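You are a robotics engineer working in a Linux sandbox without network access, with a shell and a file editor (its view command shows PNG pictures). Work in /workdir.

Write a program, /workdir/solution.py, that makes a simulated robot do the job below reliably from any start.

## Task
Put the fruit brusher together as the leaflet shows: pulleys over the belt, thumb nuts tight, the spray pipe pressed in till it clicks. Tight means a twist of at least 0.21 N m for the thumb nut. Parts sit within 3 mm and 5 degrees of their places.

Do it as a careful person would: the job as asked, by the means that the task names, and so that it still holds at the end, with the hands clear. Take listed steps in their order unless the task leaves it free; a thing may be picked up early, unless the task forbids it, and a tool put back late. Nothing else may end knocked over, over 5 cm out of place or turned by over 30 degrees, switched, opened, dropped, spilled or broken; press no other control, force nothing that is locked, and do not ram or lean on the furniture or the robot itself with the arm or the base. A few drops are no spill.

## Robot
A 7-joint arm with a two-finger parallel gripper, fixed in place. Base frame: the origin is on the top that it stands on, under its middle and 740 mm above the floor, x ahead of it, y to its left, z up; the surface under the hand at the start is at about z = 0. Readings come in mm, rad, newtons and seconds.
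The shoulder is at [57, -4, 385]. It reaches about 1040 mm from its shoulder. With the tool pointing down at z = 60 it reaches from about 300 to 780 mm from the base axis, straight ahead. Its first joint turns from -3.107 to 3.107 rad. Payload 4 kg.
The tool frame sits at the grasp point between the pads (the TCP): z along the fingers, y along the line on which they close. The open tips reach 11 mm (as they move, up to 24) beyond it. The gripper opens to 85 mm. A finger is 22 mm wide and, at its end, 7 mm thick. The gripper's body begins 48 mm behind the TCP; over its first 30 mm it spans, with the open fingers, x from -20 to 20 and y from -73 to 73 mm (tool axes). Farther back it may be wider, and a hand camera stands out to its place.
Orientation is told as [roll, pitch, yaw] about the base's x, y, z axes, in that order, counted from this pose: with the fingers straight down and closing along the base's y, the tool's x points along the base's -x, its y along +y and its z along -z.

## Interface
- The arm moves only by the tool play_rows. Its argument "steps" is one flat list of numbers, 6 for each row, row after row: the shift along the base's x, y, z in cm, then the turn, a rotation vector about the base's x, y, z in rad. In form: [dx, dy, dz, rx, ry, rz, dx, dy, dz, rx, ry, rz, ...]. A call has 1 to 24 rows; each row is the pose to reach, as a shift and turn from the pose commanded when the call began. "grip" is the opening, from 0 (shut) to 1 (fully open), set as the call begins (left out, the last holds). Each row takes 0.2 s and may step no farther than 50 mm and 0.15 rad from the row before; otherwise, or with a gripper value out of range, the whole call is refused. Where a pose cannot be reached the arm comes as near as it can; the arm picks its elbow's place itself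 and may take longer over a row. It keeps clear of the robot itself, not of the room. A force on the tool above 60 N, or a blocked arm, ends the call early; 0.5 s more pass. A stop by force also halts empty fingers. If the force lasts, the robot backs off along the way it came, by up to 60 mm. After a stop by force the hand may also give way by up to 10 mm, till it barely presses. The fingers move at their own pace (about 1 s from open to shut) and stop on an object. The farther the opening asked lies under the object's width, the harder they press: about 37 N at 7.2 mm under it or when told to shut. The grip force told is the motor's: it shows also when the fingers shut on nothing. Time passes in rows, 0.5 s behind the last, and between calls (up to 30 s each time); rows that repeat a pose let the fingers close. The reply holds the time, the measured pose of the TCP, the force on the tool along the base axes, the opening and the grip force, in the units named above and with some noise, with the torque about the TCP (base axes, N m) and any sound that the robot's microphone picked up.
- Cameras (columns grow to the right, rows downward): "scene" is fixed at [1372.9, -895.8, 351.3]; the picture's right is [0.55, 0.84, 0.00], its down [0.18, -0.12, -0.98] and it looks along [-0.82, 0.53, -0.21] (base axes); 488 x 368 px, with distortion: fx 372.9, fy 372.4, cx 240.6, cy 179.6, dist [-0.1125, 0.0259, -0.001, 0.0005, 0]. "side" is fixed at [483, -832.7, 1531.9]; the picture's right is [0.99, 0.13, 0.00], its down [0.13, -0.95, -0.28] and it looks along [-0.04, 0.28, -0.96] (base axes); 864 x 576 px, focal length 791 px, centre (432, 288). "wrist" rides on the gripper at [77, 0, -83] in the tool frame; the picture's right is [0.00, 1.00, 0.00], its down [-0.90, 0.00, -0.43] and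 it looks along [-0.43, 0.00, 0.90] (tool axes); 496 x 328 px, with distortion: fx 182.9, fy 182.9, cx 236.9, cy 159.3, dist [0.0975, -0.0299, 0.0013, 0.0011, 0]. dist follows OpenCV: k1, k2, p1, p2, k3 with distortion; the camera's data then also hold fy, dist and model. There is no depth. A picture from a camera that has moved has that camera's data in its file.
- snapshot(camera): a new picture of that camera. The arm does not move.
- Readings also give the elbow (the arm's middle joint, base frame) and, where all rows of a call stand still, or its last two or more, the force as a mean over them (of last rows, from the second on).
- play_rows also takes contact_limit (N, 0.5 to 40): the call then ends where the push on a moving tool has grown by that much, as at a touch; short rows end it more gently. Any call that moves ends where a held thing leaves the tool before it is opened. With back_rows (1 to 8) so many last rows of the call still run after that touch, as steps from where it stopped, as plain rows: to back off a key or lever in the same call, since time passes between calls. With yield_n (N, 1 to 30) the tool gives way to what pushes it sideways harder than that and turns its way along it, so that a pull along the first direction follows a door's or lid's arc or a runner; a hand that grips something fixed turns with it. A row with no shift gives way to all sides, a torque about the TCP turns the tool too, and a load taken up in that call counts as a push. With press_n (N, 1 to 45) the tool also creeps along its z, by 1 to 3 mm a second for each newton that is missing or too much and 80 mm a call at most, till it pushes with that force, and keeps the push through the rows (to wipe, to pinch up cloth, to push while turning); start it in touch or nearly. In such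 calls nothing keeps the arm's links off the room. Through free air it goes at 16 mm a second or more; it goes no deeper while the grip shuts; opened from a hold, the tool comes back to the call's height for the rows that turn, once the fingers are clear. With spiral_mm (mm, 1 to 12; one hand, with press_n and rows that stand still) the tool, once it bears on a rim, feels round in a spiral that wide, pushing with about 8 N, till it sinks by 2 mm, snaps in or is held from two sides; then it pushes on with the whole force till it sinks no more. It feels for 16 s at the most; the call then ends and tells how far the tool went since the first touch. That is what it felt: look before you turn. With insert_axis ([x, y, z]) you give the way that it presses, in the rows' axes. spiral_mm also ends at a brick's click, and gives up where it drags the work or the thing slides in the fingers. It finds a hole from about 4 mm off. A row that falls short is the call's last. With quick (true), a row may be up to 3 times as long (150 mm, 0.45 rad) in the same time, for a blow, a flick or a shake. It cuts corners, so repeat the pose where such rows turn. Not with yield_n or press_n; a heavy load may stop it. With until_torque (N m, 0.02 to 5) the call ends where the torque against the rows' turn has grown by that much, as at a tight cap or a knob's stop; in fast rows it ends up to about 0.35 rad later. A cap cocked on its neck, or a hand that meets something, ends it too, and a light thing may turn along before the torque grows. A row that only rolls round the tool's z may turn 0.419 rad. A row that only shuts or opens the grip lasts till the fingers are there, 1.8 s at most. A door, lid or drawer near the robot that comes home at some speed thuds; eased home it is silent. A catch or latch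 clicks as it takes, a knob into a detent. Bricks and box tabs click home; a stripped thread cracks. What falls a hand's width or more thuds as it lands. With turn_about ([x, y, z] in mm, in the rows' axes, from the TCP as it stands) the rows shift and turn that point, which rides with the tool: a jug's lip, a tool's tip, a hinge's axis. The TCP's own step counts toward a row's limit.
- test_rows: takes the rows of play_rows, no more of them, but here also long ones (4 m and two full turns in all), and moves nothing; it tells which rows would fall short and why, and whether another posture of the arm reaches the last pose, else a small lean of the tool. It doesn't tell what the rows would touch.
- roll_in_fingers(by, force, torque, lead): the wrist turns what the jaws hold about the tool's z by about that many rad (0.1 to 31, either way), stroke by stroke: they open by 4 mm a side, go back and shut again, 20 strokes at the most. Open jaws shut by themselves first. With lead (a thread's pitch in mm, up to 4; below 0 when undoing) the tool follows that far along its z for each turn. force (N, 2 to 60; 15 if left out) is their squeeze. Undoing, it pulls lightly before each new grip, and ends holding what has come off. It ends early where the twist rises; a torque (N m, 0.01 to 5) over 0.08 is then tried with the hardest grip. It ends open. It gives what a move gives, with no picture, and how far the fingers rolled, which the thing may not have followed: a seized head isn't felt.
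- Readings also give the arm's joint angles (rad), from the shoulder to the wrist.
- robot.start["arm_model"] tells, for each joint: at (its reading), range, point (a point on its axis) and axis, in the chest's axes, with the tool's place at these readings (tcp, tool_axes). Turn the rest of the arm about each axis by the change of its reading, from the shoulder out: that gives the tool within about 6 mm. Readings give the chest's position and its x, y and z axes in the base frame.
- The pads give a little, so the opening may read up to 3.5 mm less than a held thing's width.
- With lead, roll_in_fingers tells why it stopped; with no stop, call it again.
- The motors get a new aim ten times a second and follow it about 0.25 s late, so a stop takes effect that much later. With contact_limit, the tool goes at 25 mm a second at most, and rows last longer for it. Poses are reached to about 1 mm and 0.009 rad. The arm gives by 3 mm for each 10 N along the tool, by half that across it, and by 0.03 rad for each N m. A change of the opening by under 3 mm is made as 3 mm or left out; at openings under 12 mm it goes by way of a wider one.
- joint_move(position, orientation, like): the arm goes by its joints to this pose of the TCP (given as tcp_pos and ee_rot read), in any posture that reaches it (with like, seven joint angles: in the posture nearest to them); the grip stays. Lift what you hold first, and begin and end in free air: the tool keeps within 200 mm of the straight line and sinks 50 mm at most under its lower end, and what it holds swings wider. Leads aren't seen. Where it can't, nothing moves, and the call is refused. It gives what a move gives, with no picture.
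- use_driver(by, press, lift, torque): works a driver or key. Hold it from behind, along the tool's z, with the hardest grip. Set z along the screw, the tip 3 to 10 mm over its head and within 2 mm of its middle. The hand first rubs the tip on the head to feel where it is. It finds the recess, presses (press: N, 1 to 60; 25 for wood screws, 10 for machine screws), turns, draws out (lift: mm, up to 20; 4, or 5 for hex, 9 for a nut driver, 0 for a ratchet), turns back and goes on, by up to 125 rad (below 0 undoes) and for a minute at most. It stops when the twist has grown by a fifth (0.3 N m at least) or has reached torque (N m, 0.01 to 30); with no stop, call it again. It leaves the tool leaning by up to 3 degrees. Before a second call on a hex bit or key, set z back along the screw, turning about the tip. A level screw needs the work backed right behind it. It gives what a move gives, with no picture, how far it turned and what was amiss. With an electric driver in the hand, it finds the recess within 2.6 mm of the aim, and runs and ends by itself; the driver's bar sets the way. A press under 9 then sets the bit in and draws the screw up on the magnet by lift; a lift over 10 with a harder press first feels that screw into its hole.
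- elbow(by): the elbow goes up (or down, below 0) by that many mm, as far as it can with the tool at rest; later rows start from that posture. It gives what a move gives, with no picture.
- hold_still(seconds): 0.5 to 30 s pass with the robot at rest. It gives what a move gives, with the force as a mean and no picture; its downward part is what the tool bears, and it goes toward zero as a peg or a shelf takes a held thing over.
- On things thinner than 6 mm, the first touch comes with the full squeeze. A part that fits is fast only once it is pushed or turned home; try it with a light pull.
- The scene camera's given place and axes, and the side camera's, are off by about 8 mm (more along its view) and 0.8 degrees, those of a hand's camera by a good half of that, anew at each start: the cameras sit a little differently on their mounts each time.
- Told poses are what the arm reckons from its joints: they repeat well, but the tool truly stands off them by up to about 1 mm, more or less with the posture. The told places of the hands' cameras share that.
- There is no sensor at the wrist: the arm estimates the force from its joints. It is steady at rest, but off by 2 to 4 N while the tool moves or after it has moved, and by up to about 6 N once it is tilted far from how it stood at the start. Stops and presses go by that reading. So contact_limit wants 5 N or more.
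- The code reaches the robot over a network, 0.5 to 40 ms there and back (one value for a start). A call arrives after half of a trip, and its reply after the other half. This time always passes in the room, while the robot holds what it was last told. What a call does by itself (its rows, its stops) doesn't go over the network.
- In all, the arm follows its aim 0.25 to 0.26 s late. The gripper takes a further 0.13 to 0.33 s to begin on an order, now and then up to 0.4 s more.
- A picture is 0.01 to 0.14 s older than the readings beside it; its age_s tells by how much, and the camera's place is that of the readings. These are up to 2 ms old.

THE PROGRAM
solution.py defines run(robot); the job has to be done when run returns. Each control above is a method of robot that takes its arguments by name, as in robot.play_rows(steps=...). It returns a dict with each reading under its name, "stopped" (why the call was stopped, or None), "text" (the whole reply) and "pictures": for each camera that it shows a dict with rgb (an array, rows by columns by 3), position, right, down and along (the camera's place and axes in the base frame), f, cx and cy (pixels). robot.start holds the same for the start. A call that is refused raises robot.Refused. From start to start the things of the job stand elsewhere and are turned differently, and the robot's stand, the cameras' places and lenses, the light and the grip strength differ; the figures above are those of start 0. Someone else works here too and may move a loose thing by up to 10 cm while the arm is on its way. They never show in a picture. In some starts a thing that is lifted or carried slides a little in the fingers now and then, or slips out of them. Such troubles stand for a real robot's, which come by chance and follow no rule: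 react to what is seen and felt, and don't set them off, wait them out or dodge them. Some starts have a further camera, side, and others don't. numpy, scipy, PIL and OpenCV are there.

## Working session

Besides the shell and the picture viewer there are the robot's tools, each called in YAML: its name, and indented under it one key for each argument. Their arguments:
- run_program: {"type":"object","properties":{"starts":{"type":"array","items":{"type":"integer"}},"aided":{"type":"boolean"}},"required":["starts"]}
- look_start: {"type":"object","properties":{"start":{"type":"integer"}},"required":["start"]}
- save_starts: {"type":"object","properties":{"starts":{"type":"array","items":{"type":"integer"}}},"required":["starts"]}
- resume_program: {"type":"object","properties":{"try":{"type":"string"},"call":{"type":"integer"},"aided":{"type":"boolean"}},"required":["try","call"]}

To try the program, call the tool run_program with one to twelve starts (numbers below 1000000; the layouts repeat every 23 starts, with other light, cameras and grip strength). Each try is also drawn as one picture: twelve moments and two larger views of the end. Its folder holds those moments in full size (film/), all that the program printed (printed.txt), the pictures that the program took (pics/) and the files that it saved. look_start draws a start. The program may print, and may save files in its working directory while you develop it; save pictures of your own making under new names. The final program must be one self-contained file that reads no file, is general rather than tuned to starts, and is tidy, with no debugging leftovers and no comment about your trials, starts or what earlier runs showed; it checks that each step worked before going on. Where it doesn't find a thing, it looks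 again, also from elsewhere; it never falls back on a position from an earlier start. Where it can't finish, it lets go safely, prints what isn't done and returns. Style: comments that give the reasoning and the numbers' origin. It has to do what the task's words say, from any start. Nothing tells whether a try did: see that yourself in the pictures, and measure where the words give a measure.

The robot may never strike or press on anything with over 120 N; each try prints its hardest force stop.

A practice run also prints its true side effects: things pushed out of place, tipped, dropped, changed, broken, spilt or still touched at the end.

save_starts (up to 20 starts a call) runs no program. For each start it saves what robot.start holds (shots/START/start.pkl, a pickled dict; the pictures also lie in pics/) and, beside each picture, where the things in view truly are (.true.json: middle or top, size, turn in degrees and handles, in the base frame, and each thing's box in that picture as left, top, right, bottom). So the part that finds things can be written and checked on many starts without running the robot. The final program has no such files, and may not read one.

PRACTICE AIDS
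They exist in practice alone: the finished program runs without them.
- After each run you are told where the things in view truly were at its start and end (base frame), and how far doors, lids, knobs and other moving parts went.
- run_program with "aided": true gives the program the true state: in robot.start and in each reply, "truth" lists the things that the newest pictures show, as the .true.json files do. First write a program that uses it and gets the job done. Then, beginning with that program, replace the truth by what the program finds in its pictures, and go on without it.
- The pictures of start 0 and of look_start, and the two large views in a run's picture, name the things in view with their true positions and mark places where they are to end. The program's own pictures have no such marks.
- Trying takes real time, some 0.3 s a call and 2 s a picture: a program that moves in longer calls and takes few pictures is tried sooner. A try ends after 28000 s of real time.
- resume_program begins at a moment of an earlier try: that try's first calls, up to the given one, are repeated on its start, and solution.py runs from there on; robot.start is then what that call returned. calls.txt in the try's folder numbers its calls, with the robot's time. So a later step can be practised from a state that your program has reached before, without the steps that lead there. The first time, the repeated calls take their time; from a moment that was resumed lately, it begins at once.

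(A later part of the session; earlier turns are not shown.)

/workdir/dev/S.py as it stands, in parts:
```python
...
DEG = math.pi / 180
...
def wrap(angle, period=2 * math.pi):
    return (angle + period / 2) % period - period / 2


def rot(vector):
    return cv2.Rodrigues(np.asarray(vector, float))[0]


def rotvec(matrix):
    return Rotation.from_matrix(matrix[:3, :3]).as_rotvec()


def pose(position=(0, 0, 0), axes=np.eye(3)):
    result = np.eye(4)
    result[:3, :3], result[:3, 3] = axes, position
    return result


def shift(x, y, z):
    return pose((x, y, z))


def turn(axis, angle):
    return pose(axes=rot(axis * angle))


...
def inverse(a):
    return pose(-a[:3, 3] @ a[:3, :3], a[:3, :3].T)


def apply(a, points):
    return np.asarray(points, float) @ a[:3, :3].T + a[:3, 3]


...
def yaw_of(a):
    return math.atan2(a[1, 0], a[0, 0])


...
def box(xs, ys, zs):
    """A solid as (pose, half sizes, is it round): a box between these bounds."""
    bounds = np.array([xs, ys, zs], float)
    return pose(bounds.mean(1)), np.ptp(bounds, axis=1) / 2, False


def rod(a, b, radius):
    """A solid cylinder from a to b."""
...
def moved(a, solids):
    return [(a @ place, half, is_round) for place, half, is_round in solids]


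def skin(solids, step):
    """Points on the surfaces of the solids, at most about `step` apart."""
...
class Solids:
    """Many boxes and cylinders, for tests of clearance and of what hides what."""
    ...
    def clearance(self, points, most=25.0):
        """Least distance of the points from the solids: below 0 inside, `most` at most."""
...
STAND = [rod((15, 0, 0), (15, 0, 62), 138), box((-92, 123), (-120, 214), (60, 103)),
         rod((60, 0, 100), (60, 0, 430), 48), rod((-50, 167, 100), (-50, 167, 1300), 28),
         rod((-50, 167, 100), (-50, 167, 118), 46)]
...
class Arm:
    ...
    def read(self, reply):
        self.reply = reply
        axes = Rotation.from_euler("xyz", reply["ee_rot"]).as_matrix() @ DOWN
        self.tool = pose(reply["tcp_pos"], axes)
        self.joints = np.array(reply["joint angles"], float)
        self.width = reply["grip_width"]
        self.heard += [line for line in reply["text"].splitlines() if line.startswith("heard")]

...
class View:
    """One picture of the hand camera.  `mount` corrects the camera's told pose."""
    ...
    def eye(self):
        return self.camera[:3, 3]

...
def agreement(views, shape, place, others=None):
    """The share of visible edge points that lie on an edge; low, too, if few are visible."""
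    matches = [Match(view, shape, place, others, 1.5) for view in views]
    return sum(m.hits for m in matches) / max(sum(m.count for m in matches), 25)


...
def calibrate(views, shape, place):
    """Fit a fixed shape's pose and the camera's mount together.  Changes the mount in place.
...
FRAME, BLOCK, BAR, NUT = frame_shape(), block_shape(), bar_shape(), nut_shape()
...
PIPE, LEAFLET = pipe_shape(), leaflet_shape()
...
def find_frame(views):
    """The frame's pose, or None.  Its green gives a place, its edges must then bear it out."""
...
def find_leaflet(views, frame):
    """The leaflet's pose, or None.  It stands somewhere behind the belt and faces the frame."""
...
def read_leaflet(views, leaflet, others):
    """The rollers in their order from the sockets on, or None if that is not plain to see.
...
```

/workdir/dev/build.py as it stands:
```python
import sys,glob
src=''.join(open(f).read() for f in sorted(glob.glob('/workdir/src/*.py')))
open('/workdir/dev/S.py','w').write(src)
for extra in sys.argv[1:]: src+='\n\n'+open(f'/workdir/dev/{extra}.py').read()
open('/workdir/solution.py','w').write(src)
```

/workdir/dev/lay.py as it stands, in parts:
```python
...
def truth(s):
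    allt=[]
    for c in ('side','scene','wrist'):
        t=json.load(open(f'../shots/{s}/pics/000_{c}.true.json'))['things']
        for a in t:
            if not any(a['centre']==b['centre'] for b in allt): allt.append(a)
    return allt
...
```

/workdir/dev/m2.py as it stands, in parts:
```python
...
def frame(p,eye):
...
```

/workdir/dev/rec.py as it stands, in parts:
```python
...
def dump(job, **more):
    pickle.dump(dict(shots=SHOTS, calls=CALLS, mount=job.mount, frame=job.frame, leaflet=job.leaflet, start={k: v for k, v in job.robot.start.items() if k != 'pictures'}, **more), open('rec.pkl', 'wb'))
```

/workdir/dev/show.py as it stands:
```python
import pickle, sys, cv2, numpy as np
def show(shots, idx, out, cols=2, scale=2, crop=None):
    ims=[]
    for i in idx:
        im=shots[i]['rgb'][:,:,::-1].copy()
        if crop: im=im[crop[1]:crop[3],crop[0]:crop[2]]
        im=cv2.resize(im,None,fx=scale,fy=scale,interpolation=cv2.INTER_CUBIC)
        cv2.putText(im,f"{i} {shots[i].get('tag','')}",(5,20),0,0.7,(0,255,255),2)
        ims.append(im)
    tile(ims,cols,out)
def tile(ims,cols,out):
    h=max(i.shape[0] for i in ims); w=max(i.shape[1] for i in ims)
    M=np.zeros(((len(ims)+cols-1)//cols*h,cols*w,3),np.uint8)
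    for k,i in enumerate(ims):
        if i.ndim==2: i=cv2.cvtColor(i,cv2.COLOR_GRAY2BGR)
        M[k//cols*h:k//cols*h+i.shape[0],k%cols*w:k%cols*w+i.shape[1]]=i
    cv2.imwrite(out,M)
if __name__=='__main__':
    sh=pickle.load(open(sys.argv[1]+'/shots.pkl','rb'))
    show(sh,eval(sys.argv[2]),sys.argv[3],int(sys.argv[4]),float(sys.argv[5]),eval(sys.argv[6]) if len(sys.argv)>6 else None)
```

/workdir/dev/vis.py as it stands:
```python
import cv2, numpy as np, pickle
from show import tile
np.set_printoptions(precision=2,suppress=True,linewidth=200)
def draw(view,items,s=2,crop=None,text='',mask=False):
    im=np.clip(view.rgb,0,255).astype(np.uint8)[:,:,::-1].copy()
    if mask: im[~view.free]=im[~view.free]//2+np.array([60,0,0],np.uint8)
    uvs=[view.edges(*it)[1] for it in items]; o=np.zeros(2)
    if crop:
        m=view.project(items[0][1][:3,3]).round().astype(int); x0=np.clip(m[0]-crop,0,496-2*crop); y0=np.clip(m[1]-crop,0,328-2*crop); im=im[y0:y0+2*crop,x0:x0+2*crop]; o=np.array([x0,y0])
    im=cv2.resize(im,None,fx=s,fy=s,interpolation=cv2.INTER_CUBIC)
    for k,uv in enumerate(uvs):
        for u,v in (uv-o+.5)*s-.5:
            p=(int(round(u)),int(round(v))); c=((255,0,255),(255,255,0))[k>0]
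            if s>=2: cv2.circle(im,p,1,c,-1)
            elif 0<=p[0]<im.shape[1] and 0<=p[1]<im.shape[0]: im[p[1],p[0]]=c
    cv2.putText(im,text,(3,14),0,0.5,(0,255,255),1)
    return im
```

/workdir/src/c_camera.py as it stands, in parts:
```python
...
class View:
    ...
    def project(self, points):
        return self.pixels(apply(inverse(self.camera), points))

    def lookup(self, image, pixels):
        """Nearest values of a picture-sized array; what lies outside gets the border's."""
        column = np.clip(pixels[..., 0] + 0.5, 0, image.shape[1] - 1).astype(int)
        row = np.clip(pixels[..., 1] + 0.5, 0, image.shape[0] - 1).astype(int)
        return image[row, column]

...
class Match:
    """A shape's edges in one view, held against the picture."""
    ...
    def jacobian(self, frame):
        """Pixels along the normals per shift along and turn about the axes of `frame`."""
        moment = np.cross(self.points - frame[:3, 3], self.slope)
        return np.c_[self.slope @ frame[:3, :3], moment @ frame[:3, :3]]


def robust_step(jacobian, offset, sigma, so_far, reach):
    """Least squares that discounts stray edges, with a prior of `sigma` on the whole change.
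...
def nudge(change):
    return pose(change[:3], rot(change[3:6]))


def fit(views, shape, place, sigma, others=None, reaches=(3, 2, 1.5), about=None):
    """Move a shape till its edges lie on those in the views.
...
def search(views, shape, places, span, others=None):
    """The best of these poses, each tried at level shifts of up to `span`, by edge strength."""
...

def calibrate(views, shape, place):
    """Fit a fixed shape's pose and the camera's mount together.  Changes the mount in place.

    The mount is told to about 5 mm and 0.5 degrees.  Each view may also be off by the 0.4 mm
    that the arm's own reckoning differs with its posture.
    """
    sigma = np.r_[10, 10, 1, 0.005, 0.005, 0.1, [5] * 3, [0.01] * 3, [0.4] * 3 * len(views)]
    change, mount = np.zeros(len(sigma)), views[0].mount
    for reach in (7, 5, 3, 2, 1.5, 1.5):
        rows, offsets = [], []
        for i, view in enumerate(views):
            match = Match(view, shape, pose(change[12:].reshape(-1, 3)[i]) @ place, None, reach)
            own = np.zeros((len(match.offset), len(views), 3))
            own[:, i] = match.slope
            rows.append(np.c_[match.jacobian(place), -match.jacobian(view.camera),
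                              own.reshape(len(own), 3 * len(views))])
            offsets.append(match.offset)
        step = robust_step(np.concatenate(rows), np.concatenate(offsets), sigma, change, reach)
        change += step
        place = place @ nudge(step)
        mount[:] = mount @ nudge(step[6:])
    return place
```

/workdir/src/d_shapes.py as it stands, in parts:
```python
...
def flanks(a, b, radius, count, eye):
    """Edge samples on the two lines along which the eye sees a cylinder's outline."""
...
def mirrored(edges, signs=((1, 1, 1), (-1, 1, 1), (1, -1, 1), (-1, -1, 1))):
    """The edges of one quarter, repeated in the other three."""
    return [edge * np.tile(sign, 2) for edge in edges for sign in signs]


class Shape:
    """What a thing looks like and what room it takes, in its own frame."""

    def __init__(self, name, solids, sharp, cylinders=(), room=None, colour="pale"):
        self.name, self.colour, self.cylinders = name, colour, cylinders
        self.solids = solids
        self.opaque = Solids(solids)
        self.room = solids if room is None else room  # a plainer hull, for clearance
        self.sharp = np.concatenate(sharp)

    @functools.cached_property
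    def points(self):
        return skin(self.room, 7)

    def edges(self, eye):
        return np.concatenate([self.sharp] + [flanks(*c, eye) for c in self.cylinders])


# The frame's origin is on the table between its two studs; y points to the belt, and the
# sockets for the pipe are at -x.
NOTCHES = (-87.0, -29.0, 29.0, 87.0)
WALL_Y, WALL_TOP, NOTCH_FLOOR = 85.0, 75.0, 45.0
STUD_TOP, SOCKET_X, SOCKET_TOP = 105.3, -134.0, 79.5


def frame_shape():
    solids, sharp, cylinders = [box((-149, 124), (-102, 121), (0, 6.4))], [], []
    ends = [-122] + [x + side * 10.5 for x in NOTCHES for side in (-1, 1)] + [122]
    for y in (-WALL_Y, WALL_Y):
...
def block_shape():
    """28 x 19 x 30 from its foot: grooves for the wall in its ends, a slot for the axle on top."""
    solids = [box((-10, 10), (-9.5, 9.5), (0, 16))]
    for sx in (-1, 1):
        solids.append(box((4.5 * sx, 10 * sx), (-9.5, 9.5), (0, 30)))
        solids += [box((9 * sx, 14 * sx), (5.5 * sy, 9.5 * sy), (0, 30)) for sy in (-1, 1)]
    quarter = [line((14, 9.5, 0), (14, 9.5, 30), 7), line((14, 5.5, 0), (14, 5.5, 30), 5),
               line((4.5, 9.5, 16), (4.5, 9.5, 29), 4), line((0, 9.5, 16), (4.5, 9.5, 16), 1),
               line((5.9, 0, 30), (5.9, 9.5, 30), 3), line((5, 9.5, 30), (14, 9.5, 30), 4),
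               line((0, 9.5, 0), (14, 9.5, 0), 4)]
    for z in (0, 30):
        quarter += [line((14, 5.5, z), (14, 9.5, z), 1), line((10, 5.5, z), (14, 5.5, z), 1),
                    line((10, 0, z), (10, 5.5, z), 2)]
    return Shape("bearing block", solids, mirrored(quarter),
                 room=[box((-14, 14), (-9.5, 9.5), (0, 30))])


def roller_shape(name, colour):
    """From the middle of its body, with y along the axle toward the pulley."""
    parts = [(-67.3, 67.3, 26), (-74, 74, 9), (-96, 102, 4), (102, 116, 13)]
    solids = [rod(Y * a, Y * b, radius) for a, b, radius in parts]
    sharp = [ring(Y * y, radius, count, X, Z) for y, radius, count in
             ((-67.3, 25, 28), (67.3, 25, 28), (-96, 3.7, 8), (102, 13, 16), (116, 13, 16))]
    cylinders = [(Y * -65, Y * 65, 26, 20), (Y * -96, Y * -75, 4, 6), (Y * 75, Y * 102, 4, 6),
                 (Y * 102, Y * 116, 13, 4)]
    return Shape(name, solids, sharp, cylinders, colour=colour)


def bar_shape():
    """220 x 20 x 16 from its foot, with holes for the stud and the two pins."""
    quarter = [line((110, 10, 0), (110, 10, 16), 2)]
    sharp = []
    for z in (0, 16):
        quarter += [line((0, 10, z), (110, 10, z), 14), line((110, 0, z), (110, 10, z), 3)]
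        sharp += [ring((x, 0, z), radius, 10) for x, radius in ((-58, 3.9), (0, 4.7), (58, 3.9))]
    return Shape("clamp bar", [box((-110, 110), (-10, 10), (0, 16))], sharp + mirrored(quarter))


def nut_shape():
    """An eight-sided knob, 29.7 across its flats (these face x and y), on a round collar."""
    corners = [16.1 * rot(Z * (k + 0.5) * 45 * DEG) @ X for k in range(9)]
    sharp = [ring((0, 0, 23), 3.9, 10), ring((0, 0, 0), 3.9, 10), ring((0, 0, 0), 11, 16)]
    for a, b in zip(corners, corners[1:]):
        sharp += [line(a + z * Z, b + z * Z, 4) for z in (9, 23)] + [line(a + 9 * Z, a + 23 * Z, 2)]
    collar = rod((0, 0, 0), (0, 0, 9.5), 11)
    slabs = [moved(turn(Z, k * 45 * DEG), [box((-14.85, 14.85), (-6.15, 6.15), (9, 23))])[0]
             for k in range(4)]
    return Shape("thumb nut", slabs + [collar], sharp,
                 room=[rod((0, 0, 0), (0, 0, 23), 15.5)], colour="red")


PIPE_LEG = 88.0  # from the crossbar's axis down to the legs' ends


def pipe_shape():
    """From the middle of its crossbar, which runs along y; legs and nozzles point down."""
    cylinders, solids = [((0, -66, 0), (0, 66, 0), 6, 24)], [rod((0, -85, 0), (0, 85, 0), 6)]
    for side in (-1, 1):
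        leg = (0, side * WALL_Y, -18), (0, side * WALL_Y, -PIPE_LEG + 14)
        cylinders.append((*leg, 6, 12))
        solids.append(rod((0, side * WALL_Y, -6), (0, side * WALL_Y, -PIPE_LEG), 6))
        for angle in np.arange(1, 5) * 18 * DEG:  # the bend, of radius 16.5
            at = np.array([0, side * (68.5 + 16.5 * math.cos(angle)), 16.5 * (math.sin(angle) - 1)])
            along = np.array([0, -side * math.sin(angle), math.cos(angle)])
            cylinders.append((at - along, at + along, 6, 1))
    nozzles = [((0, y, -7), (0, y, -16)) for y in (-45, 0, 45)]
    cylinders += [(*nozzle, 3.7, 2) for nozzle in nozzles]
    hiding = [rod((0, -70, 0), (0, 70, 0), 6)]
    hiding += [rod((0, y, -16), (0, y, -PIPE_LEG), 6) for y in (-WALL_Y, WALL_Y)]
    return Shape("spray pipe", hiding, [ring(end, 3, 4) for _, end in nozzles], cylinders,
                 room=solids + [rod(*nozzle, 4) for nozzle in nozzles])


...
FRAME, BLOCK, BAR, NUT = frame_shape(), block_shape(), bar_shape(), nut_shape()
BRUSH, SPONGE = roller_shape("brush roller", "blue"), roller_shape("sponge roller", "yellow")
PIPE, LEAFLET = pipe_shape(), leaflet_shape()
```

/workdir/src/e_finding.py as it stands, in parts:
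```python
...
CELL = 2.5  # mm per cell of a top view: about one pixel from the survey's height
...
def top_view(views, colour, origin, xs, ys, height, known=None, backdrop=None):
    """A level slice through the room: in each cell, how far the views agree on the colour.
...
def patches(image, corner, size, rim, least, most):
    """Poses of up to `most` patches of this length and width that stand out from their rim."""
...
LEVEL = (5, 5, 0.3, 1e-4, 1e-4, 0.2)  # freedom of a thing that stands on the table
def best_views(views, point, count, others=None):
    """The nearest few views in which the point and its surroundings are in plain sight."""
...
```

```bash
cd /workdir/dev; cat > D.py <<'E'
from S import *
from vis import *
import glob, time, json
def load(path, fresh=False):
    r=pickle.load(open(path+'/rec.pkl','rb'))
    mount=np.eye(4) if fresh else r['mount'].copy()
    V=[]
    for p,tool,op,ci in r['shots']:
        p=dict(p); p['rgb']=cv2.imdecode(p['rgb'],1); v=View(p,tool,op,mount); v.call=ci; v.index=len(V); V.append(v)
    r['V']=V; r['mount']=mount
    return r
SURV=sorted(glob.glob('/workdir/runs/01[34]_*'))
def lay_of(path): return int(path.split('start')[-1])%23
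E
cat > t3.py <<'E'
from D import *
for path in SURV:
    r=load(path); V=r['V']; F=r['frame']
    print(path[-8:], F[:3,3], round(yaw_of(F)/DEG,2), rotvec(F)[:2]*1000, r['mount'][:3,3], rotvec(r['mount'])*1000, [round(agreement([v],FRAME,F),2) for v in V[:16]])
    for k in range(3):
        F=calibrate(V,FRAME,F)
    print('        ', F[:3,3], round(yaw_of(F)/DEG,2), rotvec(F)[:2]*1000, r['mount'][:3,3], rotvec(r['mount'])*1000, [round(agreement([v],FRAME,F),2) for v in V[:16]])
    e=np.array([c['tool'][:3,3]-c['goal'][:3,3] for c in r['calls'] if not c['why']]); a=np.array([rotvec(c['tool']@inverse(c['goal'])) for c in r['calls'] if not c['why']])
    print('   track',e.mean(0),e.std(0),a.mean(0)*1000,a.std(0)*1000)
E
python t3.py
```

```text
_start12 [440.52 333.83  -0.71] 179.99 [ 0.18 -0.47] [ 2.83 -0.95 -5.52] [-0.13 -9.89 -6.77] [0.83, 0.79, 0.94, 0.94, 0.83, 0.94, 0.85, 0.0, 0.0, 0.82, 0.85, 0.79, 0.61, 0.39, 0.59, 0.77]
         [440.61 333.91  -2.03] 179.88 [ 0.49 -0.09] [ 2.72 -1.31 -4.21] [ -0.36 -10.33  -4.95] [0.8, 0.79, 0.92, 0.94, 0.82, 0.94, 0.85, 0.0, 0.0, 0.77, 0.87, 0.85, 0.72, 0.77, 0.84, 0.75]
   track [-0.24  0.31  0.12] [0.28 0.34 0.29] [-0.04  0.09  0.46] [1.9  2.27 2.63]
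_start14 [559.55  94.88   0.18] 45.43 [-0.49 -2.26] [-2.07  2.54 -1.89] [ 5.22  8.44 -2.95] [0.83, 0.79, 0.75, 0.14, 0.8, 0.21, 0.67, 0.35, 0.55, 0.72, 0.64, 0.22, 0.0, 0.0, 0.45, 0.44]
         [558.69  92.08  -3.15] 45.2 [-0.49  1.02] [-0.07  1.87  2.08] [2.96 8.58 1.31] [0.83, 0.79, 0.88, 0.15, 0.75, 0.13, 0.81, 0.42, 0.54, 0.63, 0.83, 0.51, 0.0, 0.0, 0.56, 0.55]
   track [-0.12  0.12  0.17] [0.36 0.32 0.33] [-1.56 -1.76  0.2 ] [2.7  3.03 2.26]
start115 [ 459.9  -334.13   -1.09] 0.04 [0.82 1.02] [ 2.17 -2.48 -0.92] [ 2.86 -2.7  -0.31] [0.86, 0.84, 0.95, 0.93, 0.86, 0.94, 0.91, 0.64, 0.69, 0.88, 0.88, 0.95, 0.0, 0.0, 0.8, 0.85]
         [ 459.85 -334.07   -1.59] 0.04 [0.86 0.82] [ 2.31 -2.41 -0.47] [ 3.25 -3.3  -0.49] [0.86, 0.84, 0.95, 0.94, 0.89, 0.93, 0.93, 0.65, 0.79, 0.9, 0.89, 0.95, 0.0, 0.0, 0.8, 0.85]
   track [ 0.16  0.03 -0.19] [0.25 0.41 0.22] [ 0.04  0.38 -0.48] [1.81 2.68 2.01]
start116 [562.71  88.72  -0.6 ] 44.99 [ 0.52 -2.02] [ 1.52 -1.5   0.82] [ 2.05  0.95 -1.48] [0.89, 0.85, 0.92, 0.92, 0.91, 0.94, 0.82, 0.64, 0.56, 0.88, 0.91, 0.94, 0.0, 0.0, 0.8, 0.82]
         [562.62  88.78  -0.95] 45.01 [ 0.46 -1.99] [ 1.6  -1.41  1.16] [ 2.32  0.51 -1.77] [0.88, 0.85, 0.93, 0.89, 0.92, 0.92, 0.85, 0.66, 0.6, 0.88, 0.91, 0.95, 0.0, 0.0, 0.8, 0.82]
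   track [-0.23  0.02  0.01] [0.28 0.34 0.35] [ 0.72 -1.23  0.07] [2.16 2.17 2.74]
start117 [494.13  86.46  -3.12] 44.7 [-2.19  0.62] [-1.34  0.52  1.9 ] [-2.5   3.41 -2.95] [0.83, 0.76, 0.76, 0.22, 0.67, 0.22, 0.8, 0.5, 0.35, 0.61, 0.6, 0.3, 0.0, 0.0, 0.43, 0.45]
         [491.6   88.11  -1.38] 44.98 [0.33 0.4 ] [-1.87  3.74  0.97] [-2.    2.79 -8.27] [0.85, 0.83, 0.91, 0.88, 0.87, 0.93, 0.9, 0.78, 0.76, 0.87, 0.89, 0.81, 0.0, 0.0, 0.75, 0.84]
   track [-0.12  0.41  0.  ] [0.36 0.27 0.26] [ 0.55  0.4  -0.37] [1.6  2.19 2.33]
start124 [391.34 279.38  -1.84] 179.61 [-0.48  1.71] [ 1.38  1.76 -4.89] [-7.11 -6.13  2.82] [0.85, 0.86, 0.93, 0.36, 0.91, 0.16, 0.82, 0.4, 0.0, 0.5, 0.9, 0.46, 0.0, 0.12, 0.61, 0.71]
         [389.58 283.88  -2.39] 180.0 [0.92 3.87] [-3.88  0.31 -5.21] [-8.12 -3.33 -3.29] [0.82, 0.85, 0.94, 0.94, 0.92, 0.98, 0.87, 0.4, 0.0, 0.81, 0.92, 0.9, 0.0, 0.08, 0.92, 0.91]
   track [-0.12  0.07 -0.24] [0.27 0.26 0.31] [-0.32  0.04  0.74] [1.87 2.28 2.  ]
start130 [561.11 160.41  -0.67] 45.08 [1.97 0.48] [-1.13 -2.92 -1.34] [-7.68 -0.96 10.49] [0.83, 0.84, 0.93, 0.9, 0.89, 0.94, 0.95, 0.9, 0.8, 0.79, 0.85, 0.91, 0.0, 0.0, 0.75, 0.81]
         [561.14 160.45  -0.85] 45.06 [2.41 0.54] [-1.27 -2.88 -1.06] [-7.12 -0.66 11.16] [0.82, 0.85, 0.93, 0.9, 0.9, 0.95, 0.97, 0.87, 0.87, 0.82, 0.86, 0.91, 0.0, 0.0, 0.76, 0.81]
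   track [-0.39  0.   -0.16] [0.27 0.31 0.31] [-0.08  0.78 -0.02] [2.12 2.09 1.93]
start133 [ 459.25 -235.3    -0.68] 0.03 [-1.29  1.02] [2.43 3.01 4.47] [ 5.16 -0.95 -0.07] [0.88, 0.85, 0.92, 0.9, 0.89, 0.92, 0.92, 0.73, 0.61, 0.84, 0.86, 0.78, 0.0, 0.0, 0.75, 0.83]
         [ 459.22 -235.2    -0.88] 0.07 [-0.48  0.62] [2.48 3.26 4.76] [ 5.77 -1.21 -0.98] [0.89, 0.85, 0.92, 0.89, 0.88, 0.93, 0.92, 0.71, 0.75, 0.84, 0.87, 0.8, 0.0, 0.0, 0.78, 0.83]
   track [0.04 0.2  0.19] [0.3  0.2  0.24] [ 0.21 -0.55 -0.97] [1.78 2.35 2.23]
start135 [496.33  84.97   0.65] 44.51 [-1.8  -3.69] [ 0.25  0.32 -2.48] [-5.64 -1.79  1.99] [0.9, 0.74, 0.72, 0.29, 0.83, 0.2, 0.24, 0.4, 0.51, 0.68, 0.86, 0.27, 0.0, 0.0, 0.32, 0.46]
         [490.92  88.42  -0.44] 45.04 [1.03 0.35] [-3.36  2.61 -0.51] [-9.41 -1.08 -6.8 ] [0.89, 0.84, 0.78, 0.94, 0.76, 0.95, 0.92, 0.87, 0.92, 0.86, 0.87, 0.87, 0.0, 0.0, 0.8, 0.85]
   track [-0.16  0.36  0.23] [0.26 0.37 0.29] [-1.3   0.67  0.19] [2.12 1.84 1.91]
start136 [562.47  88.6   -0.72] 44.87 [-0.17 -1.73] [-1.19  0.25 -3.51] [ 2.   -7.85  6.81] [0.85, 0.9, 0.95, 0.92, 0.91, 0.94, 0.95, 0.88, 0.77, 0.8, 0.89, 0.99, 0.0, 0.0, 0.83, 0.86]
         [562.43  88.61  -0.76] 44.95 [-0.01 -1.35] [-1.2   0.29 -3.48] [ 2.14 -7.48  5.37] [0.85, 0.9, 0.96, 0.92, 0.91, 0.94, 0.96, 0.91, 0.84, 0.85, 0.87, 0.96, 0.0, 0.0, 0.82, 0.85]
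   track [-0.12  0.32  0.02] [0.24 0.26 0.3 ] [ 0.57  0.15 -0.23] [2.35 3.03 1.53]
```

```bash
cd /workdir; python - <<'E'
import re
p='src/c_camera.py'; s=open(p).read()
old=s[s.index('def calibrate'):]
new='''def calibrate(views, shape, place):
    """Fit a fixed shape's pose and the camera's mount together.  Changes the mount in place.

    The mount is told to about 5 mm and 0.5 degrees.  Each view may also be off by the 0.4 mm
    that the arm's own reckoning differs with its posture.
    """
    sigma = np.r_[10, 10, 0.25, 0.002, 0.002, 0.1, [5] * 3, [0.01] * 3, [0.4] * 3 * len(views)]
    change, mount = np.zeros(len(sigma)), views[0].mount
    # Each view starts from its own best shift, lest it take one face of a wall for the other.
    change[12:] = np.ravel([search([view], shape, [place], 18)[0][:3, 3] - place[:3, 3]
                            for view in views])
    for reach in (4, 4, 3, 3, 2, 1.5, 1.5):
        rows, offsets = [], []
        for i, view in enumerate(views):
            match = Match(view, shape, pose(change[12:].reshape(-1, 3)[i]) @ place, None, reach)
            own = np.zeros((len(match.offset), len(views), 3))
            own[:, i] = match.slope
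            rows.append(np.c_[match.jacobian(place), -match.jacobian(view.camera),
                              own.reshape(len(own), 3 * len(views))])
            offsets.append(match.offset)
        step = robust_step(np.concatenate(rows), np.concatenate(offsets), sigma, change, reach)
        change += step
        place = place @ nudge(step)
        mount[:] = mount @ nudge(step[6:])
    return place
'''
open(p,'w').write(s.replace(old,new))
E
cd dev; python build.py; cat > t3.py <<'E'
from D import *
C={}
for path in SURV:
    r=load(path,True); V=r['V']; F=find_frame(V[:1]); 
    if F is None: F=find_frame(V[:2])
    t=time.time(); F=calibrate(V[:6],FRAME,F); t=time.time()-t
    print(path[-8:], F[:3,3], round(yaw_of(F)/DEG,2), rotvec(F)[:2]*1000, r['mount'][:3,3], rotvec(r['mount'])*1000, [round(agreement([v],FRAME,F),2) for v in V[:7]],round(t,1))
    L=find_leaflet(V,F); print('      ',apply(inverse(F),L[:3,3]),round(yaw_of(inverse(F)@L)/DEG),round(agreement(V,LEAFLET,L),2),[a.name[0] for a in read_leaflet(V,L,None) or []])
    C[path]=(r['mount'],F,L)
pickle.dump(C,open('calib.pkl','wb'))
E
python t3.py
```

```text
_start12 [440.5  333.81  -0.1 ] 180.0 [ 0.17 -0.46] [ 2.83 -0.78 -6.09] [-0.1  -9.9  -6.82] [0.83, 0.79, 0.94, 0.94, 0.82, 0.94, 0.84] 0.2
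       [-117.91  205.16    1.08] -6 0.87 ['b', 'b', 's', 's']
_start14 [562.    88.82  -0.12] 45.01 [ 0.25 -1.53] [ 4.2   0.66 -2.05] [4.42 6.13 4.04] [0.84, 0.82, 0.92, 0.89, 0.85, 0.93, 0.95] 0.2
       [ 58.06 202.18   0.94] 4 0.94 ['b', 'b', 's', 's']
start115 [ 459.87 -334.11   -0.15] 0.04 [0.74 0.95] [ 2.16 -2.22 -1.79] [ 2.89 -2.66 -0.31] [0.86, 0.84, 0.94, 0.92, 0.8, 0.93, 0.92] 0.2
       [-100.86  219.31    0.8 ] -5 1.0 ['b', 'b', 's', 's']
start116 [562.68  88.71  -0.09] 44.99 [ 0.53 -1.89] [ 1.51 -1.39  0.33] [ 1.99  0.95 -1.41] [0.89, 0.85, 0.93, 0.92, 0.92, 0.94, 0.81] 0.2
       [-122.41  148.22    0.57] 2 0.94 ['b', 'b', 's', 's']
start117 [491.74  87.97  -0.07] 44.94 [-0.73  0.74] [-2.03  3.92 -0.29] [-2.3   3.41 -7.54] [0.83, 0.83, 0.91, 0.9, 0.86, 0.93, 0.87] 0.2
       [ 12.83 198.48   0.37] -2 0.97 ['b', 'b', 's', 's']
start124 [389.52 283.96  -0.13] 179.99 [0.57 3.44] [-3.94  1.01 -7.5 ] [-8.35 -3.1  -3.  ] [0.84, 0.86, 0.95, 0.95, 0.91, 0.95, 0.86] 0.2
       [-128.72  234.34    1.68] -2 0.98 ['b', 'b', 's', 's']
start130 [561.09 160.4   -0.1 ] 45.09 [1.72 0.41] [-1.14 -2.77 -1.88] [-7.69 -0.91 10.44] [0.83, 0.84, 0.92, 0.9, 0.86, 0.95, 0.96] 0.2
       [-68.18 200.52   1.38] -4 1.0 ['b', 'b', 's', 's']
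start133 [ 459.25 -235.29   -0.08] 0.03 [-1.07  0.96] [2.44 3.2  3.92] [ 5.23 -0.97 -0.13] [0.88, 0.85, 0.92, 0.9, 0.88, 0.93, 0.92] 0.2
       [-10.48 216.81   1.04] -3 0.96 ['b', 'b', 's', 's']
start135 [491.1   88.31  -0.14] 45.01 [0.71 0.14] [-3.46  2.47 -0.79] [-9.96 -0.86 -6.1 ] [0.88, 0.83, 0.87, 0.94, 0.8, 0.95, 0.92] 0.2
       [  1.65 237.87  -0.02] 1 0.98 ['b', 'b', 's', 's']
start136 [562.44  88.59  -0.1 ] 44.87 [-0.15 -1.6 ] [-1.2  0.4 -4.1] [ 1.92 -7.84  6.82] [0.85, 0.9, 0.95, 0.91, 0.92, 0.94, 0.95] 0.2
       [ 59.83 219.71   0.08] -6 0.97 ['b', 'b', 's', 's']
```

```bash
cd /workdir; python - <<'E'
p='src/d_shapes.py'; s=open(p).read()
old=s[s.index('class Shape:'):s.index("# The frame's origin")]
new='''class Shape:
    """What a thing looks like and what room it takes, in its own frame.

    For a loose part, `patch` is the length and width of the spot of colour that it makes from
    above, and `rests` are the poses it can lie in, the usual one first, with that spot's
    middle over the origin.  `middle` is the point of the part that makes the spot.
    """

    def __init__(self, name, solids, sharp, cylinders=(), room=None, colour="pale",
                 patch=None, middle=(0, 0, 0), rests=()):
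        self.name, self.colour, self.cylinders = name, colour, cylinders
        self.solids = solids
        self.opaque = Solids(solids)
        self.room = solids if room is None else room  # a plainer hull, for clearance
        self.sharp = np.concatenate(sharp)
        self.patch, self.middle = patch, np.array(middle, float)
        self.rests = [pose(Z * height, rot(np.multiply(tilt, DEG))) @ pose(-self.middle)
                      for height, tilt in rests]

    @functools.cached_property
    def points(self):
        return skin(self.room, 7)

    def edges(self, eye):
        return np.concatenate([self.sharp] + [flanks(*c, eye) for c in self.cylinders])


'''
s=s.replace(old,new)
s=s.replace('''                 room=[box((-14, 14), (-9.5, 9.5), (0, 30))])''','''                 room=[box((-14, 14), (-9.5, 9.5), (0, 30))], patch=(22, 22), middle=(0, 0, 15),
                 rests=[(15, 0 * X), (9.5, 90 * X), (14, 90 * Y), (15, 180 * X)])''')
s=s.replace('''    return Shape(name, solids, sharp, cylinders, colour=colour)''','''    return Shape(name, solids, sharp, cylinders, colour=colour, patch=(135, 50),
                 rests=[(RACK_AXLE, -90 * Z), (26, -90 * Z)])''')
s=s.replace('''def roller_shape(name, colour):''','''# The rack's share of one roller: a floor, and two rails with notches for the axle.
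RACK_AXLE = 32.6
RACK = [box((-50, 50), (-94, 94), (-RACK_AXLE, -26))]
RACK += [box((-50, 50), (side * 76, side * 94), (-RACK_AXLE, 6)) for side in (-1, 1)]


def roller_shape(name, colour):''')
s=s.replace('''    return Shape("clamp bar", [box((-110, 110), (-10, 10), (0, 16))], sharp + mirrored(quarter))''','''    return Shape("clamp bar", [box((-110, 110), (-10, 10), (0, 16))], sharp + mirrored(quarter),
                 patch=(220, 20), middle=(0, 0, 8), rests=[(8, 0 * X), (10, 90 * X)])''')
s=s.replace('''                 room=[rod((0, 0, 0), (0, 0, 23), 15.5)], colour="red")''','''                 room=[rod((0, 0, 0), (0, 0, 23), 15.5)], colour="red", patch=(26, 26),
                 middle=(0, 0, 15), rests=[(15, 0 * X), (8, 180 * X), (14.85, 90 * X)])''')
s=s.replace('''PIPE_LEG = 88.0  # from the crossbar's axis down to the legs' ends
''','''PIPE_LEG = 88.0      # from the crossbar's axis down to the legs' ends
PIPE_STORED = 100.0  # the crossbar's height while the legs are in the stand
PIPE_STAND = [box((-23, 23), (-108, 108), (-PIPE_STORED, 23 - PIPE_STORED))]
''')
s=s.replace('''                 room=solids + [rod(*nozzle, 4) for nozzle in nozzles])''','''                 room=solids + [rod(*nozzle, 4) for nozzle in nozzles], patch=(160, 10),
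                 rests=[(PIPE_STORED, 90 * Z), (6, rotvec(turn(Z, 90 * DEG) @ turn(Y, 90 * DEG)) / DEG)])''')
open(p,'w').write(s)
p='src/e_finding.py'; s=open(p).read()
s+='''

def locate(views, shape, spot, span, others, rests):
    """The pose of a loose part that lies near this spot in one of these rests, and its share.

    A long part lies about along the spot's x axis, a small one may be turned any way.
    """
    small = shape.patch[0] == shape.patch[1]
    turns = np.arange(0, 180, 12) if small else np.arange(-6, 7, 3)
    best = 0.0, None
    for rest in rests:
        for half in (0, 180):
            places = [spot @ turn(Z, (half + angle) * DEG) @ rest for angle in turns]
            place, _ = search(views, shape, places, span, others)
            place, share = fit(views, shape, place, LEVEL, others, (2.5, 2, 1.5),
                               about=place @ inverse(rest))
            if share > best[0] + 0.03:
                best = share, place
        if best[0] > SURE:
            break
    return best[1], best[0]


SURE, LIKELY = 0.75, 0.55  # shares of a part's edge points that must lie on edges


def find_parts(views, shape, origin, xs, ys, known, count):
    """Up to `count` parts of this shape in the area that aren't among the `known` solids."""
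    found = []
    heights = [apply(rest, shape.middle)[2] for rest in shape.rests]
    for rests in ([shape.rests[0]], shape.rests[1:]) if np.ptp(heights) > 20 else [shape.rests]:
        height = apply(rests[0], shape.middle)[2] + 5
        image, corner = top_view(views, shape.colour, origin, xs, ys, height, known, known)
        for patch in patches(image, corner, shape.patch, 8, 0.15, 3 * count + 4):
            near = best_views(views, patch[:3, 3], 3, known)
            if not near or known.clearance(patch[None, :3, 3]) < 4:
                continue
            place, share = locate(near, shape, patch @ shift(0, 0, -height), 7, known, rests)
            if share > 0.2:
                found.append((share, place, image[tuple(np.round(apply(inverse(corner), patch[:3, 3])[1::-1] / CELL).astype(int))]))
    return sorted(found, key=lambda f: -f[0])
'''
open(p,'w').write(s)
E
cd dev; python build.py; cat > t4.py <<'E'
from D import *
import lay,sys
C=pickle.load(open('calib.pkl','rb'))
for path in SURV[int(sys.argv[1]):int(sys.argv[2])]:
    r=load(path); V=r['V']; r['mount'][:],F,L=C[path]
    T=lay.truth(lay_of(path))
    solids=STAND+moved(F,FRAME.solids)+moved(L,LEAFLET.room); print(path[-8:]); items=[]
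    for shape,n in ((BRUSH,2),(SPONGE,2),(PIPE,1),(BAR,2),(NUT,2),(BLOCK,8)):
        t=time.time(); f=find_parts(V,shape,F,(-620,680),(-330,330),Solids(solids),n); t=time.time()-t
        out=[]
        for k,(sh,p,c) in enumerate(f[:n+3]):
            m=apply(p,[0,10,0] if 'roller' in shape.name else shape.middle); tt=[a for a in T if a['name']==shape.name]
            d=min([(np.hypot(*(m-a['centre'])[:2]),wrap(yaw_of(p)/DEG-a['yaw'],{'thumb nut':45}.get(shape.name,360 if 'roller' in shape.name else 180))) for a in tt] or [(-1,0)])
            out.append(f"{'| ' if k==n else ''}{sh:.2f}/{c:.1f} d{d[0]:.0f},{d[1]:.0f}{'' if p[2,2]>.9 else 'T'}")
            if k<n:
                solids=solids+moved(p,shape.room)+moved(p,RACK if 'roller' in shape.name else PIPE_STAND if shape is PIPE else []); items.append((shape,p))
        print('  ',shape.name[:6],f'{t:.1f}s',' '.join(out))
E
python t4.py 0 10
```

```text
_start12
   brush  0.5s 0.78/1.0 d3,-1 0.77/1.0 d2,-0
   sponge 1.0s 0.70/1.0 d3,-1 0.52/1.0 d2,2 | 0.29/0.0 d89,-180 0.27/0.1 d67,-83
   spray  1.5s 0.77/1.0 d-1,0 | 0.26/1.0 d-1,0
   clamp  1.1s 0.97/0.5 d1,-0 0.87/0.5 d1,-0
   thumb  0.7s 0.91/1.0 d2,-22 0.88/1.0 d1,22
   bearin 7.3s 0.85/0.8 d1,-0 0.79/0.9 d1,-0 0.74/0.9 d1,-0 0.74/1.0 d1,1 0.70/0.9 d1,-1 0.70/0.9 d1,0 0.69/1.0 d52,3T 0.62/1.0 d1,-0 | 0.60/1.0 d1,2T 0.55/1.0 d106,83T 0.52/1.0 d55,1T
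_start14
   brush  0.6s 0.77/1.0 d1,-0 0.74/1.0 d0,-0 | 0.37/0.0 d101,-6
   sponge 0.8s 0.79/1.0 d0,-0 0.76/1.0 d0,-0 | 0.28/0.5 d289,94
   spray  1.7s 0.90/1.0 d-1,0 | 0.63/1.0 d-1,0 0.34/1.0 d-1,0 0.24/0.7 d-1,0
   clamp  1.2s 0.94/0.6 d1,0 0.87/0.6 d1,0
   thumb  0.6s 0.88/1.0 d0,22 0.88/0.8 d1,-22
   bearin 4.1s 0.86/1.0 d1,-1 0.81/1.0 d1,-0 0.81/1.0 d0,-1 0.79/1.0 d1,1 0.77/1.0 d1,-0 0.75/1.0 d1,1 0.75/1.0 d0,-0 0.73/1.0 d1,0 | 0.47/0.9 d347,68T 0.33/0.7 d226,84T 0.31/0.7 d124,-54T
start115
   brush  0.7s 0.77/1.0 d1,0 0.74/1.0 d1,0 | 0.41/0.0 d107,-1
   sponge 1.0s 0.84/1.0 d1,0 0.79/1.0 d0,0 | 0.35/0.4 d284,96
   spray  1.6s 0.89/1.0 d-1,0 | 0.40/0.0 d-1,0 0.30/0.8 d-1,0 0.30/1.0 d-1,0
   clamp  1.0s 0.95/0.3 d1,-0 0.82/0.6 d1,-0
   thumb  0.7s 0.92/1.0 d1,22 0.92/1.0 d1,-22
   bearin 3.8s 0.89/1.0 d1,-0 0.88/1.0 d2,-1 0.85/0.9 d1,0 0.82/1.0 d1,-0 0.79/0.9 d2,-0 0.78/1.0 d1,-0 0.78/1.0 d2,0 0.77/0.9 d1,-0 | 0.48/1.0 d268,-50T 0.38/1.0 d168,-10T 0.33/1.0 d194,68T
start116
   brush  0.5s 0.82/1.0 d1,0 0.73/1.0 d1,0
   sponge 0.8s 0.79/1.0 d1,0 0.79/1.0 d1,1 | 0.26/0.3 d294,80 0.22/0.5 d110,-4
   spray  1.9s 0.84/1.0 d-1,0 | 0.40/0.6 d-1,0 0.38/0.7 d-1,0 0.33/1.0 d-1,0
   clamp  1.2s 0.95/0.5 d1,0 0.91/0.3 d1,0
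   thumb  0.7s 0.92/1.0 d1,22 0.91/1.0 d1,-22
   bearin 4.1s 0.85/1.0 d0,0 0.84/1.0 d0,1 0.83/1.0 d1,-1 0.78/1.0 d1,0 0.77/1.0 d1,1 0.76/1.0 d1,-0 0.76/0.9 d1,-1 0.74/0.9 d1,-1 | 0.38/0.8 d385,77T 0.36/0.6 d187,-65T 0.25/1.0 d482,62
start117
   brush  0.5s 0.86/1.0 d1,0 0.78/1.0 d1,-0
   sponge 0.9s 0.79/1.0 d0,0 0.66/1.0 d1,1 | 0.25/0.0 d323,169
   spray  1.7s 0.85/1.0 d-1,0 | 0.43/1.0 d-1,0T 0.36/0.9 d-1,0 0.31/1.0 d-1,0
   clamp  1.2s 0.94/0.5 d0,0 0.91/0.6 d1,0
   thumb  0.7s 0.93/1.0 d0,-22 0.91/1.0 d1,-22
   bearin 3.4s 0.86/1.0 d1,-0 0.85/0.7 d0,0 0.80/1.0 d0,-1 0.77/0.9 d0,-1 0.77/1.0 d0,0 0.76/1.0 d1,0 0.74/1.0 d1,0 0.70/1.0 d0,-0 | 0.53/1.0 d216,-25T 0.39/0.9 d254,14T 0.27/1.0 d163,-81T
start124
   brush  0.6s 0.78/1.0 d2,-0 0.71/1.0 d1,-0 | 0.39/0.0 d75,-169
   sponge 0.9s 0.82/1.0 d1,-0 0.77/1.0 d1,-0 | 0.29/0.2 d258,-104 0.28/1.0 d337,-85
   spray  1.6s 0.75/1.0 d-1,0 | 0.47/1.0 d-1,0 0.28/1.0 d-1,0
   clamp  1.1s 0.94/0.3 d1,0 0.84/0.7 d2,0 | 0.25/0.5 d481,2
   thumb  0.6s 0.93/1.0 d2,22 0.90/1.0 d1,22
   bearin 3.5s 0.88/0.7 d1,-0 0.88/1.0 d0,0 0.87/1.0 d1,-0 0.86/0.8 d1,0 0.84/1.0 d1,-0 0.81/0.9 d1,-0 0.81/0.8 d1,0 0.47/0.7 d232,83T | 0.46/1.0 d521,8T 0.45/0.4 d501,-73T 0.41/0.8 d460,53
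start130
   brush  0.5s 0.85/1.0 d2,-0 0.73/1.0 d1,-1
   sponge 1.0s 0.73/1.0 d2,-0 0.62/1.0 d19,179 | 0.34/0.6 d338,-105
   spray  1.8s 0.78/1.0 d-1,0 | 0.32/0.0 d-1,0 0.31/1.0 d-1,0 0.27/1.0 d-1,0
   clamp  1.3s 0.96/0.5 d2,0 0.93/0.4 d1,-0
   thumb  0.7s 0.92/1.0 d2,-22 0.91/1.0 d2,22
   bearin 5.5s 0.86/0.9 d2,0 0.82/1.0 d2,-1 0.78/0.9 d2,1 0.77/1.0 d2,-1 0.75/1.0 d2,0 0.74/1.0 d3,-0 0.73/1.0 d2,0 0.55/1.0 d57,-63T | 0.53/0.9 d57,11T 0.49/0.9 d101,42T 0.47/0.8 d94,-65T
start133
   brush  0.4s 0.80/1.0 d1,-0 0.79/1.0 d1,-0
   sponge 0.8s 0.85/1.0 d1,-1 0.79/1.0 d1,-0 | 0.31/0.6 d276,81
   spray  1.5s 0.76/1.0 d-1,0 | 0.42/0.8 d-1,0 0.33/0.9 d-1,0 0.28/1.0 d-1,0
   clamp  1.0s 0.96/0.6 d1,0 0.87/0.4 d1,-0 | 0.20/1.0 d563,19
   thumb  0.6s 0.97/1.0 d1,-22 0.88/1.0 d1,-22
   bearin 4.7s 0.85/1.0 d0,1 0.84/0.9 d1,-1 0.79/0.9 d0,-0 0.76/1.0 d0,0 0.75/0.9 d1,-0 0.75/1.0 d1,1 0.75/1.0 d2,-0 0.72/1.0 d1,-0 | 0.44/1.0 d387,-87T 0.43/1.0 d282,-29T 0.40/1.0 d381,-43T
start135
   brush  0.5s 0.83/1.0 d1,-0 0.76/1.0 d0,0
   sponge 1.3s 0.82/1.0 d1,-0 0.63/1.0 d5,-0 | 0.34/0.4 d350,63 0.29/0.0 d281,62
   spray  1.7s 0.78/1.0 d-1,0 | 0.42/1.0 d-1,0 0.40/0.8 d-1,0 0.36/0.9 d-1,0
   clamp  1.2s 0.95/0.5 d1,0 0.93/0.2 d1,0 | 0.43/0.3 d422,4 0.23/1.0 d549,-70
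   thumb  0.7s 0.90/1.0 d1,22 0.89/1.0 d1,22
   bearin 5.6s 0.87/1.0 d1,-0 0.86/0.9 d1,0 0.85/0.9 d0,-0 0.84/0.9 d1,0 0.82/0.9 d1,1 0.81/1.0 d1,1 0.79/0.9 d0,0 0.79/0.9 d1,1 | 0.49/0.7 d127,-17T 0.46/0.8 d124,-17T 0.44/0.9 d205,-26T
start136
   brush  0.6s 0.78/1.0 d0,0 0.78/1.0 d1,0 | 0.43/0.0 d97,12
   sponge 1.0s 0.83/1.0 d1,-0 0.77/1.0 d1,0 | 0.31/0.4 d315,83
   spray  1.7s 0.87/1.0 d-1,0 | 0.44/1.0 d-1,0 0.38/0.9 d-1,0 0.27/1.0 d-1,0
   clamp  1.3s 0.97/0.4 d1,-0 0.92/0.7 d1,-0
   thumb  0.7s 0.91/1.0 d1,-22 0.89/1.0 d0,-22
   bearin 6.8s 0.87/1.0 d1,-1 0.85/1.0 d1,0 0.85/1.0 d0,0 0.84/1.0 d0,-0 0.84/1.0 d1,0 0.83/1.0 d1,0 0.83/1.0 d0,-0 0.82/1.0 d1,1 | 0.53/1.0 d169,-42T 0.48/1.0 d193,-46T 0.47/0.9 d149,-53
```

```bash
cd /workdir/dev; cat > t5.py <<'E'
from D import *
import lay,sys
C=pickle.load(open('calib.pkl','rb')); ims=[]
def top(V,F,xs,ys,h):
    corner=F@shift(xs[0],ys[0],h); c,r=np.meshgrid(np.arange((xs[1]-xs[0])//2),np.arange((ys[1]-ys[0])//2)); cells=apply(corner,np.stack([c,r,0*r],-1)*2.0)
    tot=0;W=0
    for v in V:
        px=v.project(cells).astype(np.float32); w=(300/np.linalg.norm(cells-v.eye,axis=-1))**8*v.lookup(v.free,px)
        tot=tot+w[...,None]*cv2.remap(v.rgb,px,None,1); W=W+w
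    return (tot/(W[...,None]+1e-9)).astype(np.uint8)[:,:,::-1].copy(),corner
for path in [SURV[i] for i in (0,5,6)]:
    r=load(path); V=r['V']; r['mount'][:],F,L=C[path]
    T=lay.truth(lay_of(path))
    solids=STAND+moved(F,FRAME.solids)+moved(L,LEAFLET.room)
    im,corner=top(V,F,(-620,680),(-330,330),20)
    for shape,n in ((BRUSH,2),(SPONGE,2),(PIPE,1),(BAR,2),(NUT,2),(BLOCK,8)):
        f=find_parts(V,shape,F,(-620,680),(-330,330),Solids(solids),n)
        for k,(sh,p,c) in enumerate(f[:n+3]):
            u=(apply(inverse(corner),apply(p,shape.middle))[:2]/2).astype(int)
            if shape is BLOCK: cv2.circle(im,tuple(map(int,u)),12,(0,255,0) if p[2,2]>.9 else (0,0,255),1)
            if k<n: solids=solids+moved(p,shape.room)+moved(p,RACK if 'roller' in shape.name else PIPE_STAND if shape is PIPE else [])
    for a in T:
        u=(apply(inverse(corner),a['centre'])[:2]/2).astype(int); cv2.circle(im,tuple(map(int,u)),2,(255,0,255),-1)
    pale,_=top_view(V,'pale',F,(-620,680),(-330,330),20,Solids(STAND+moved(F,FRAME.solids)+moved(L,LEAFLET.room)))
    ims+=[im[::-1],cv2.resize((pale*255).astype(np.uint8),im.shape[1::-1])[::-1]]
tile(ims,2,'../v/a.png')
E
python t5.py
```

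```text
(no output)
```

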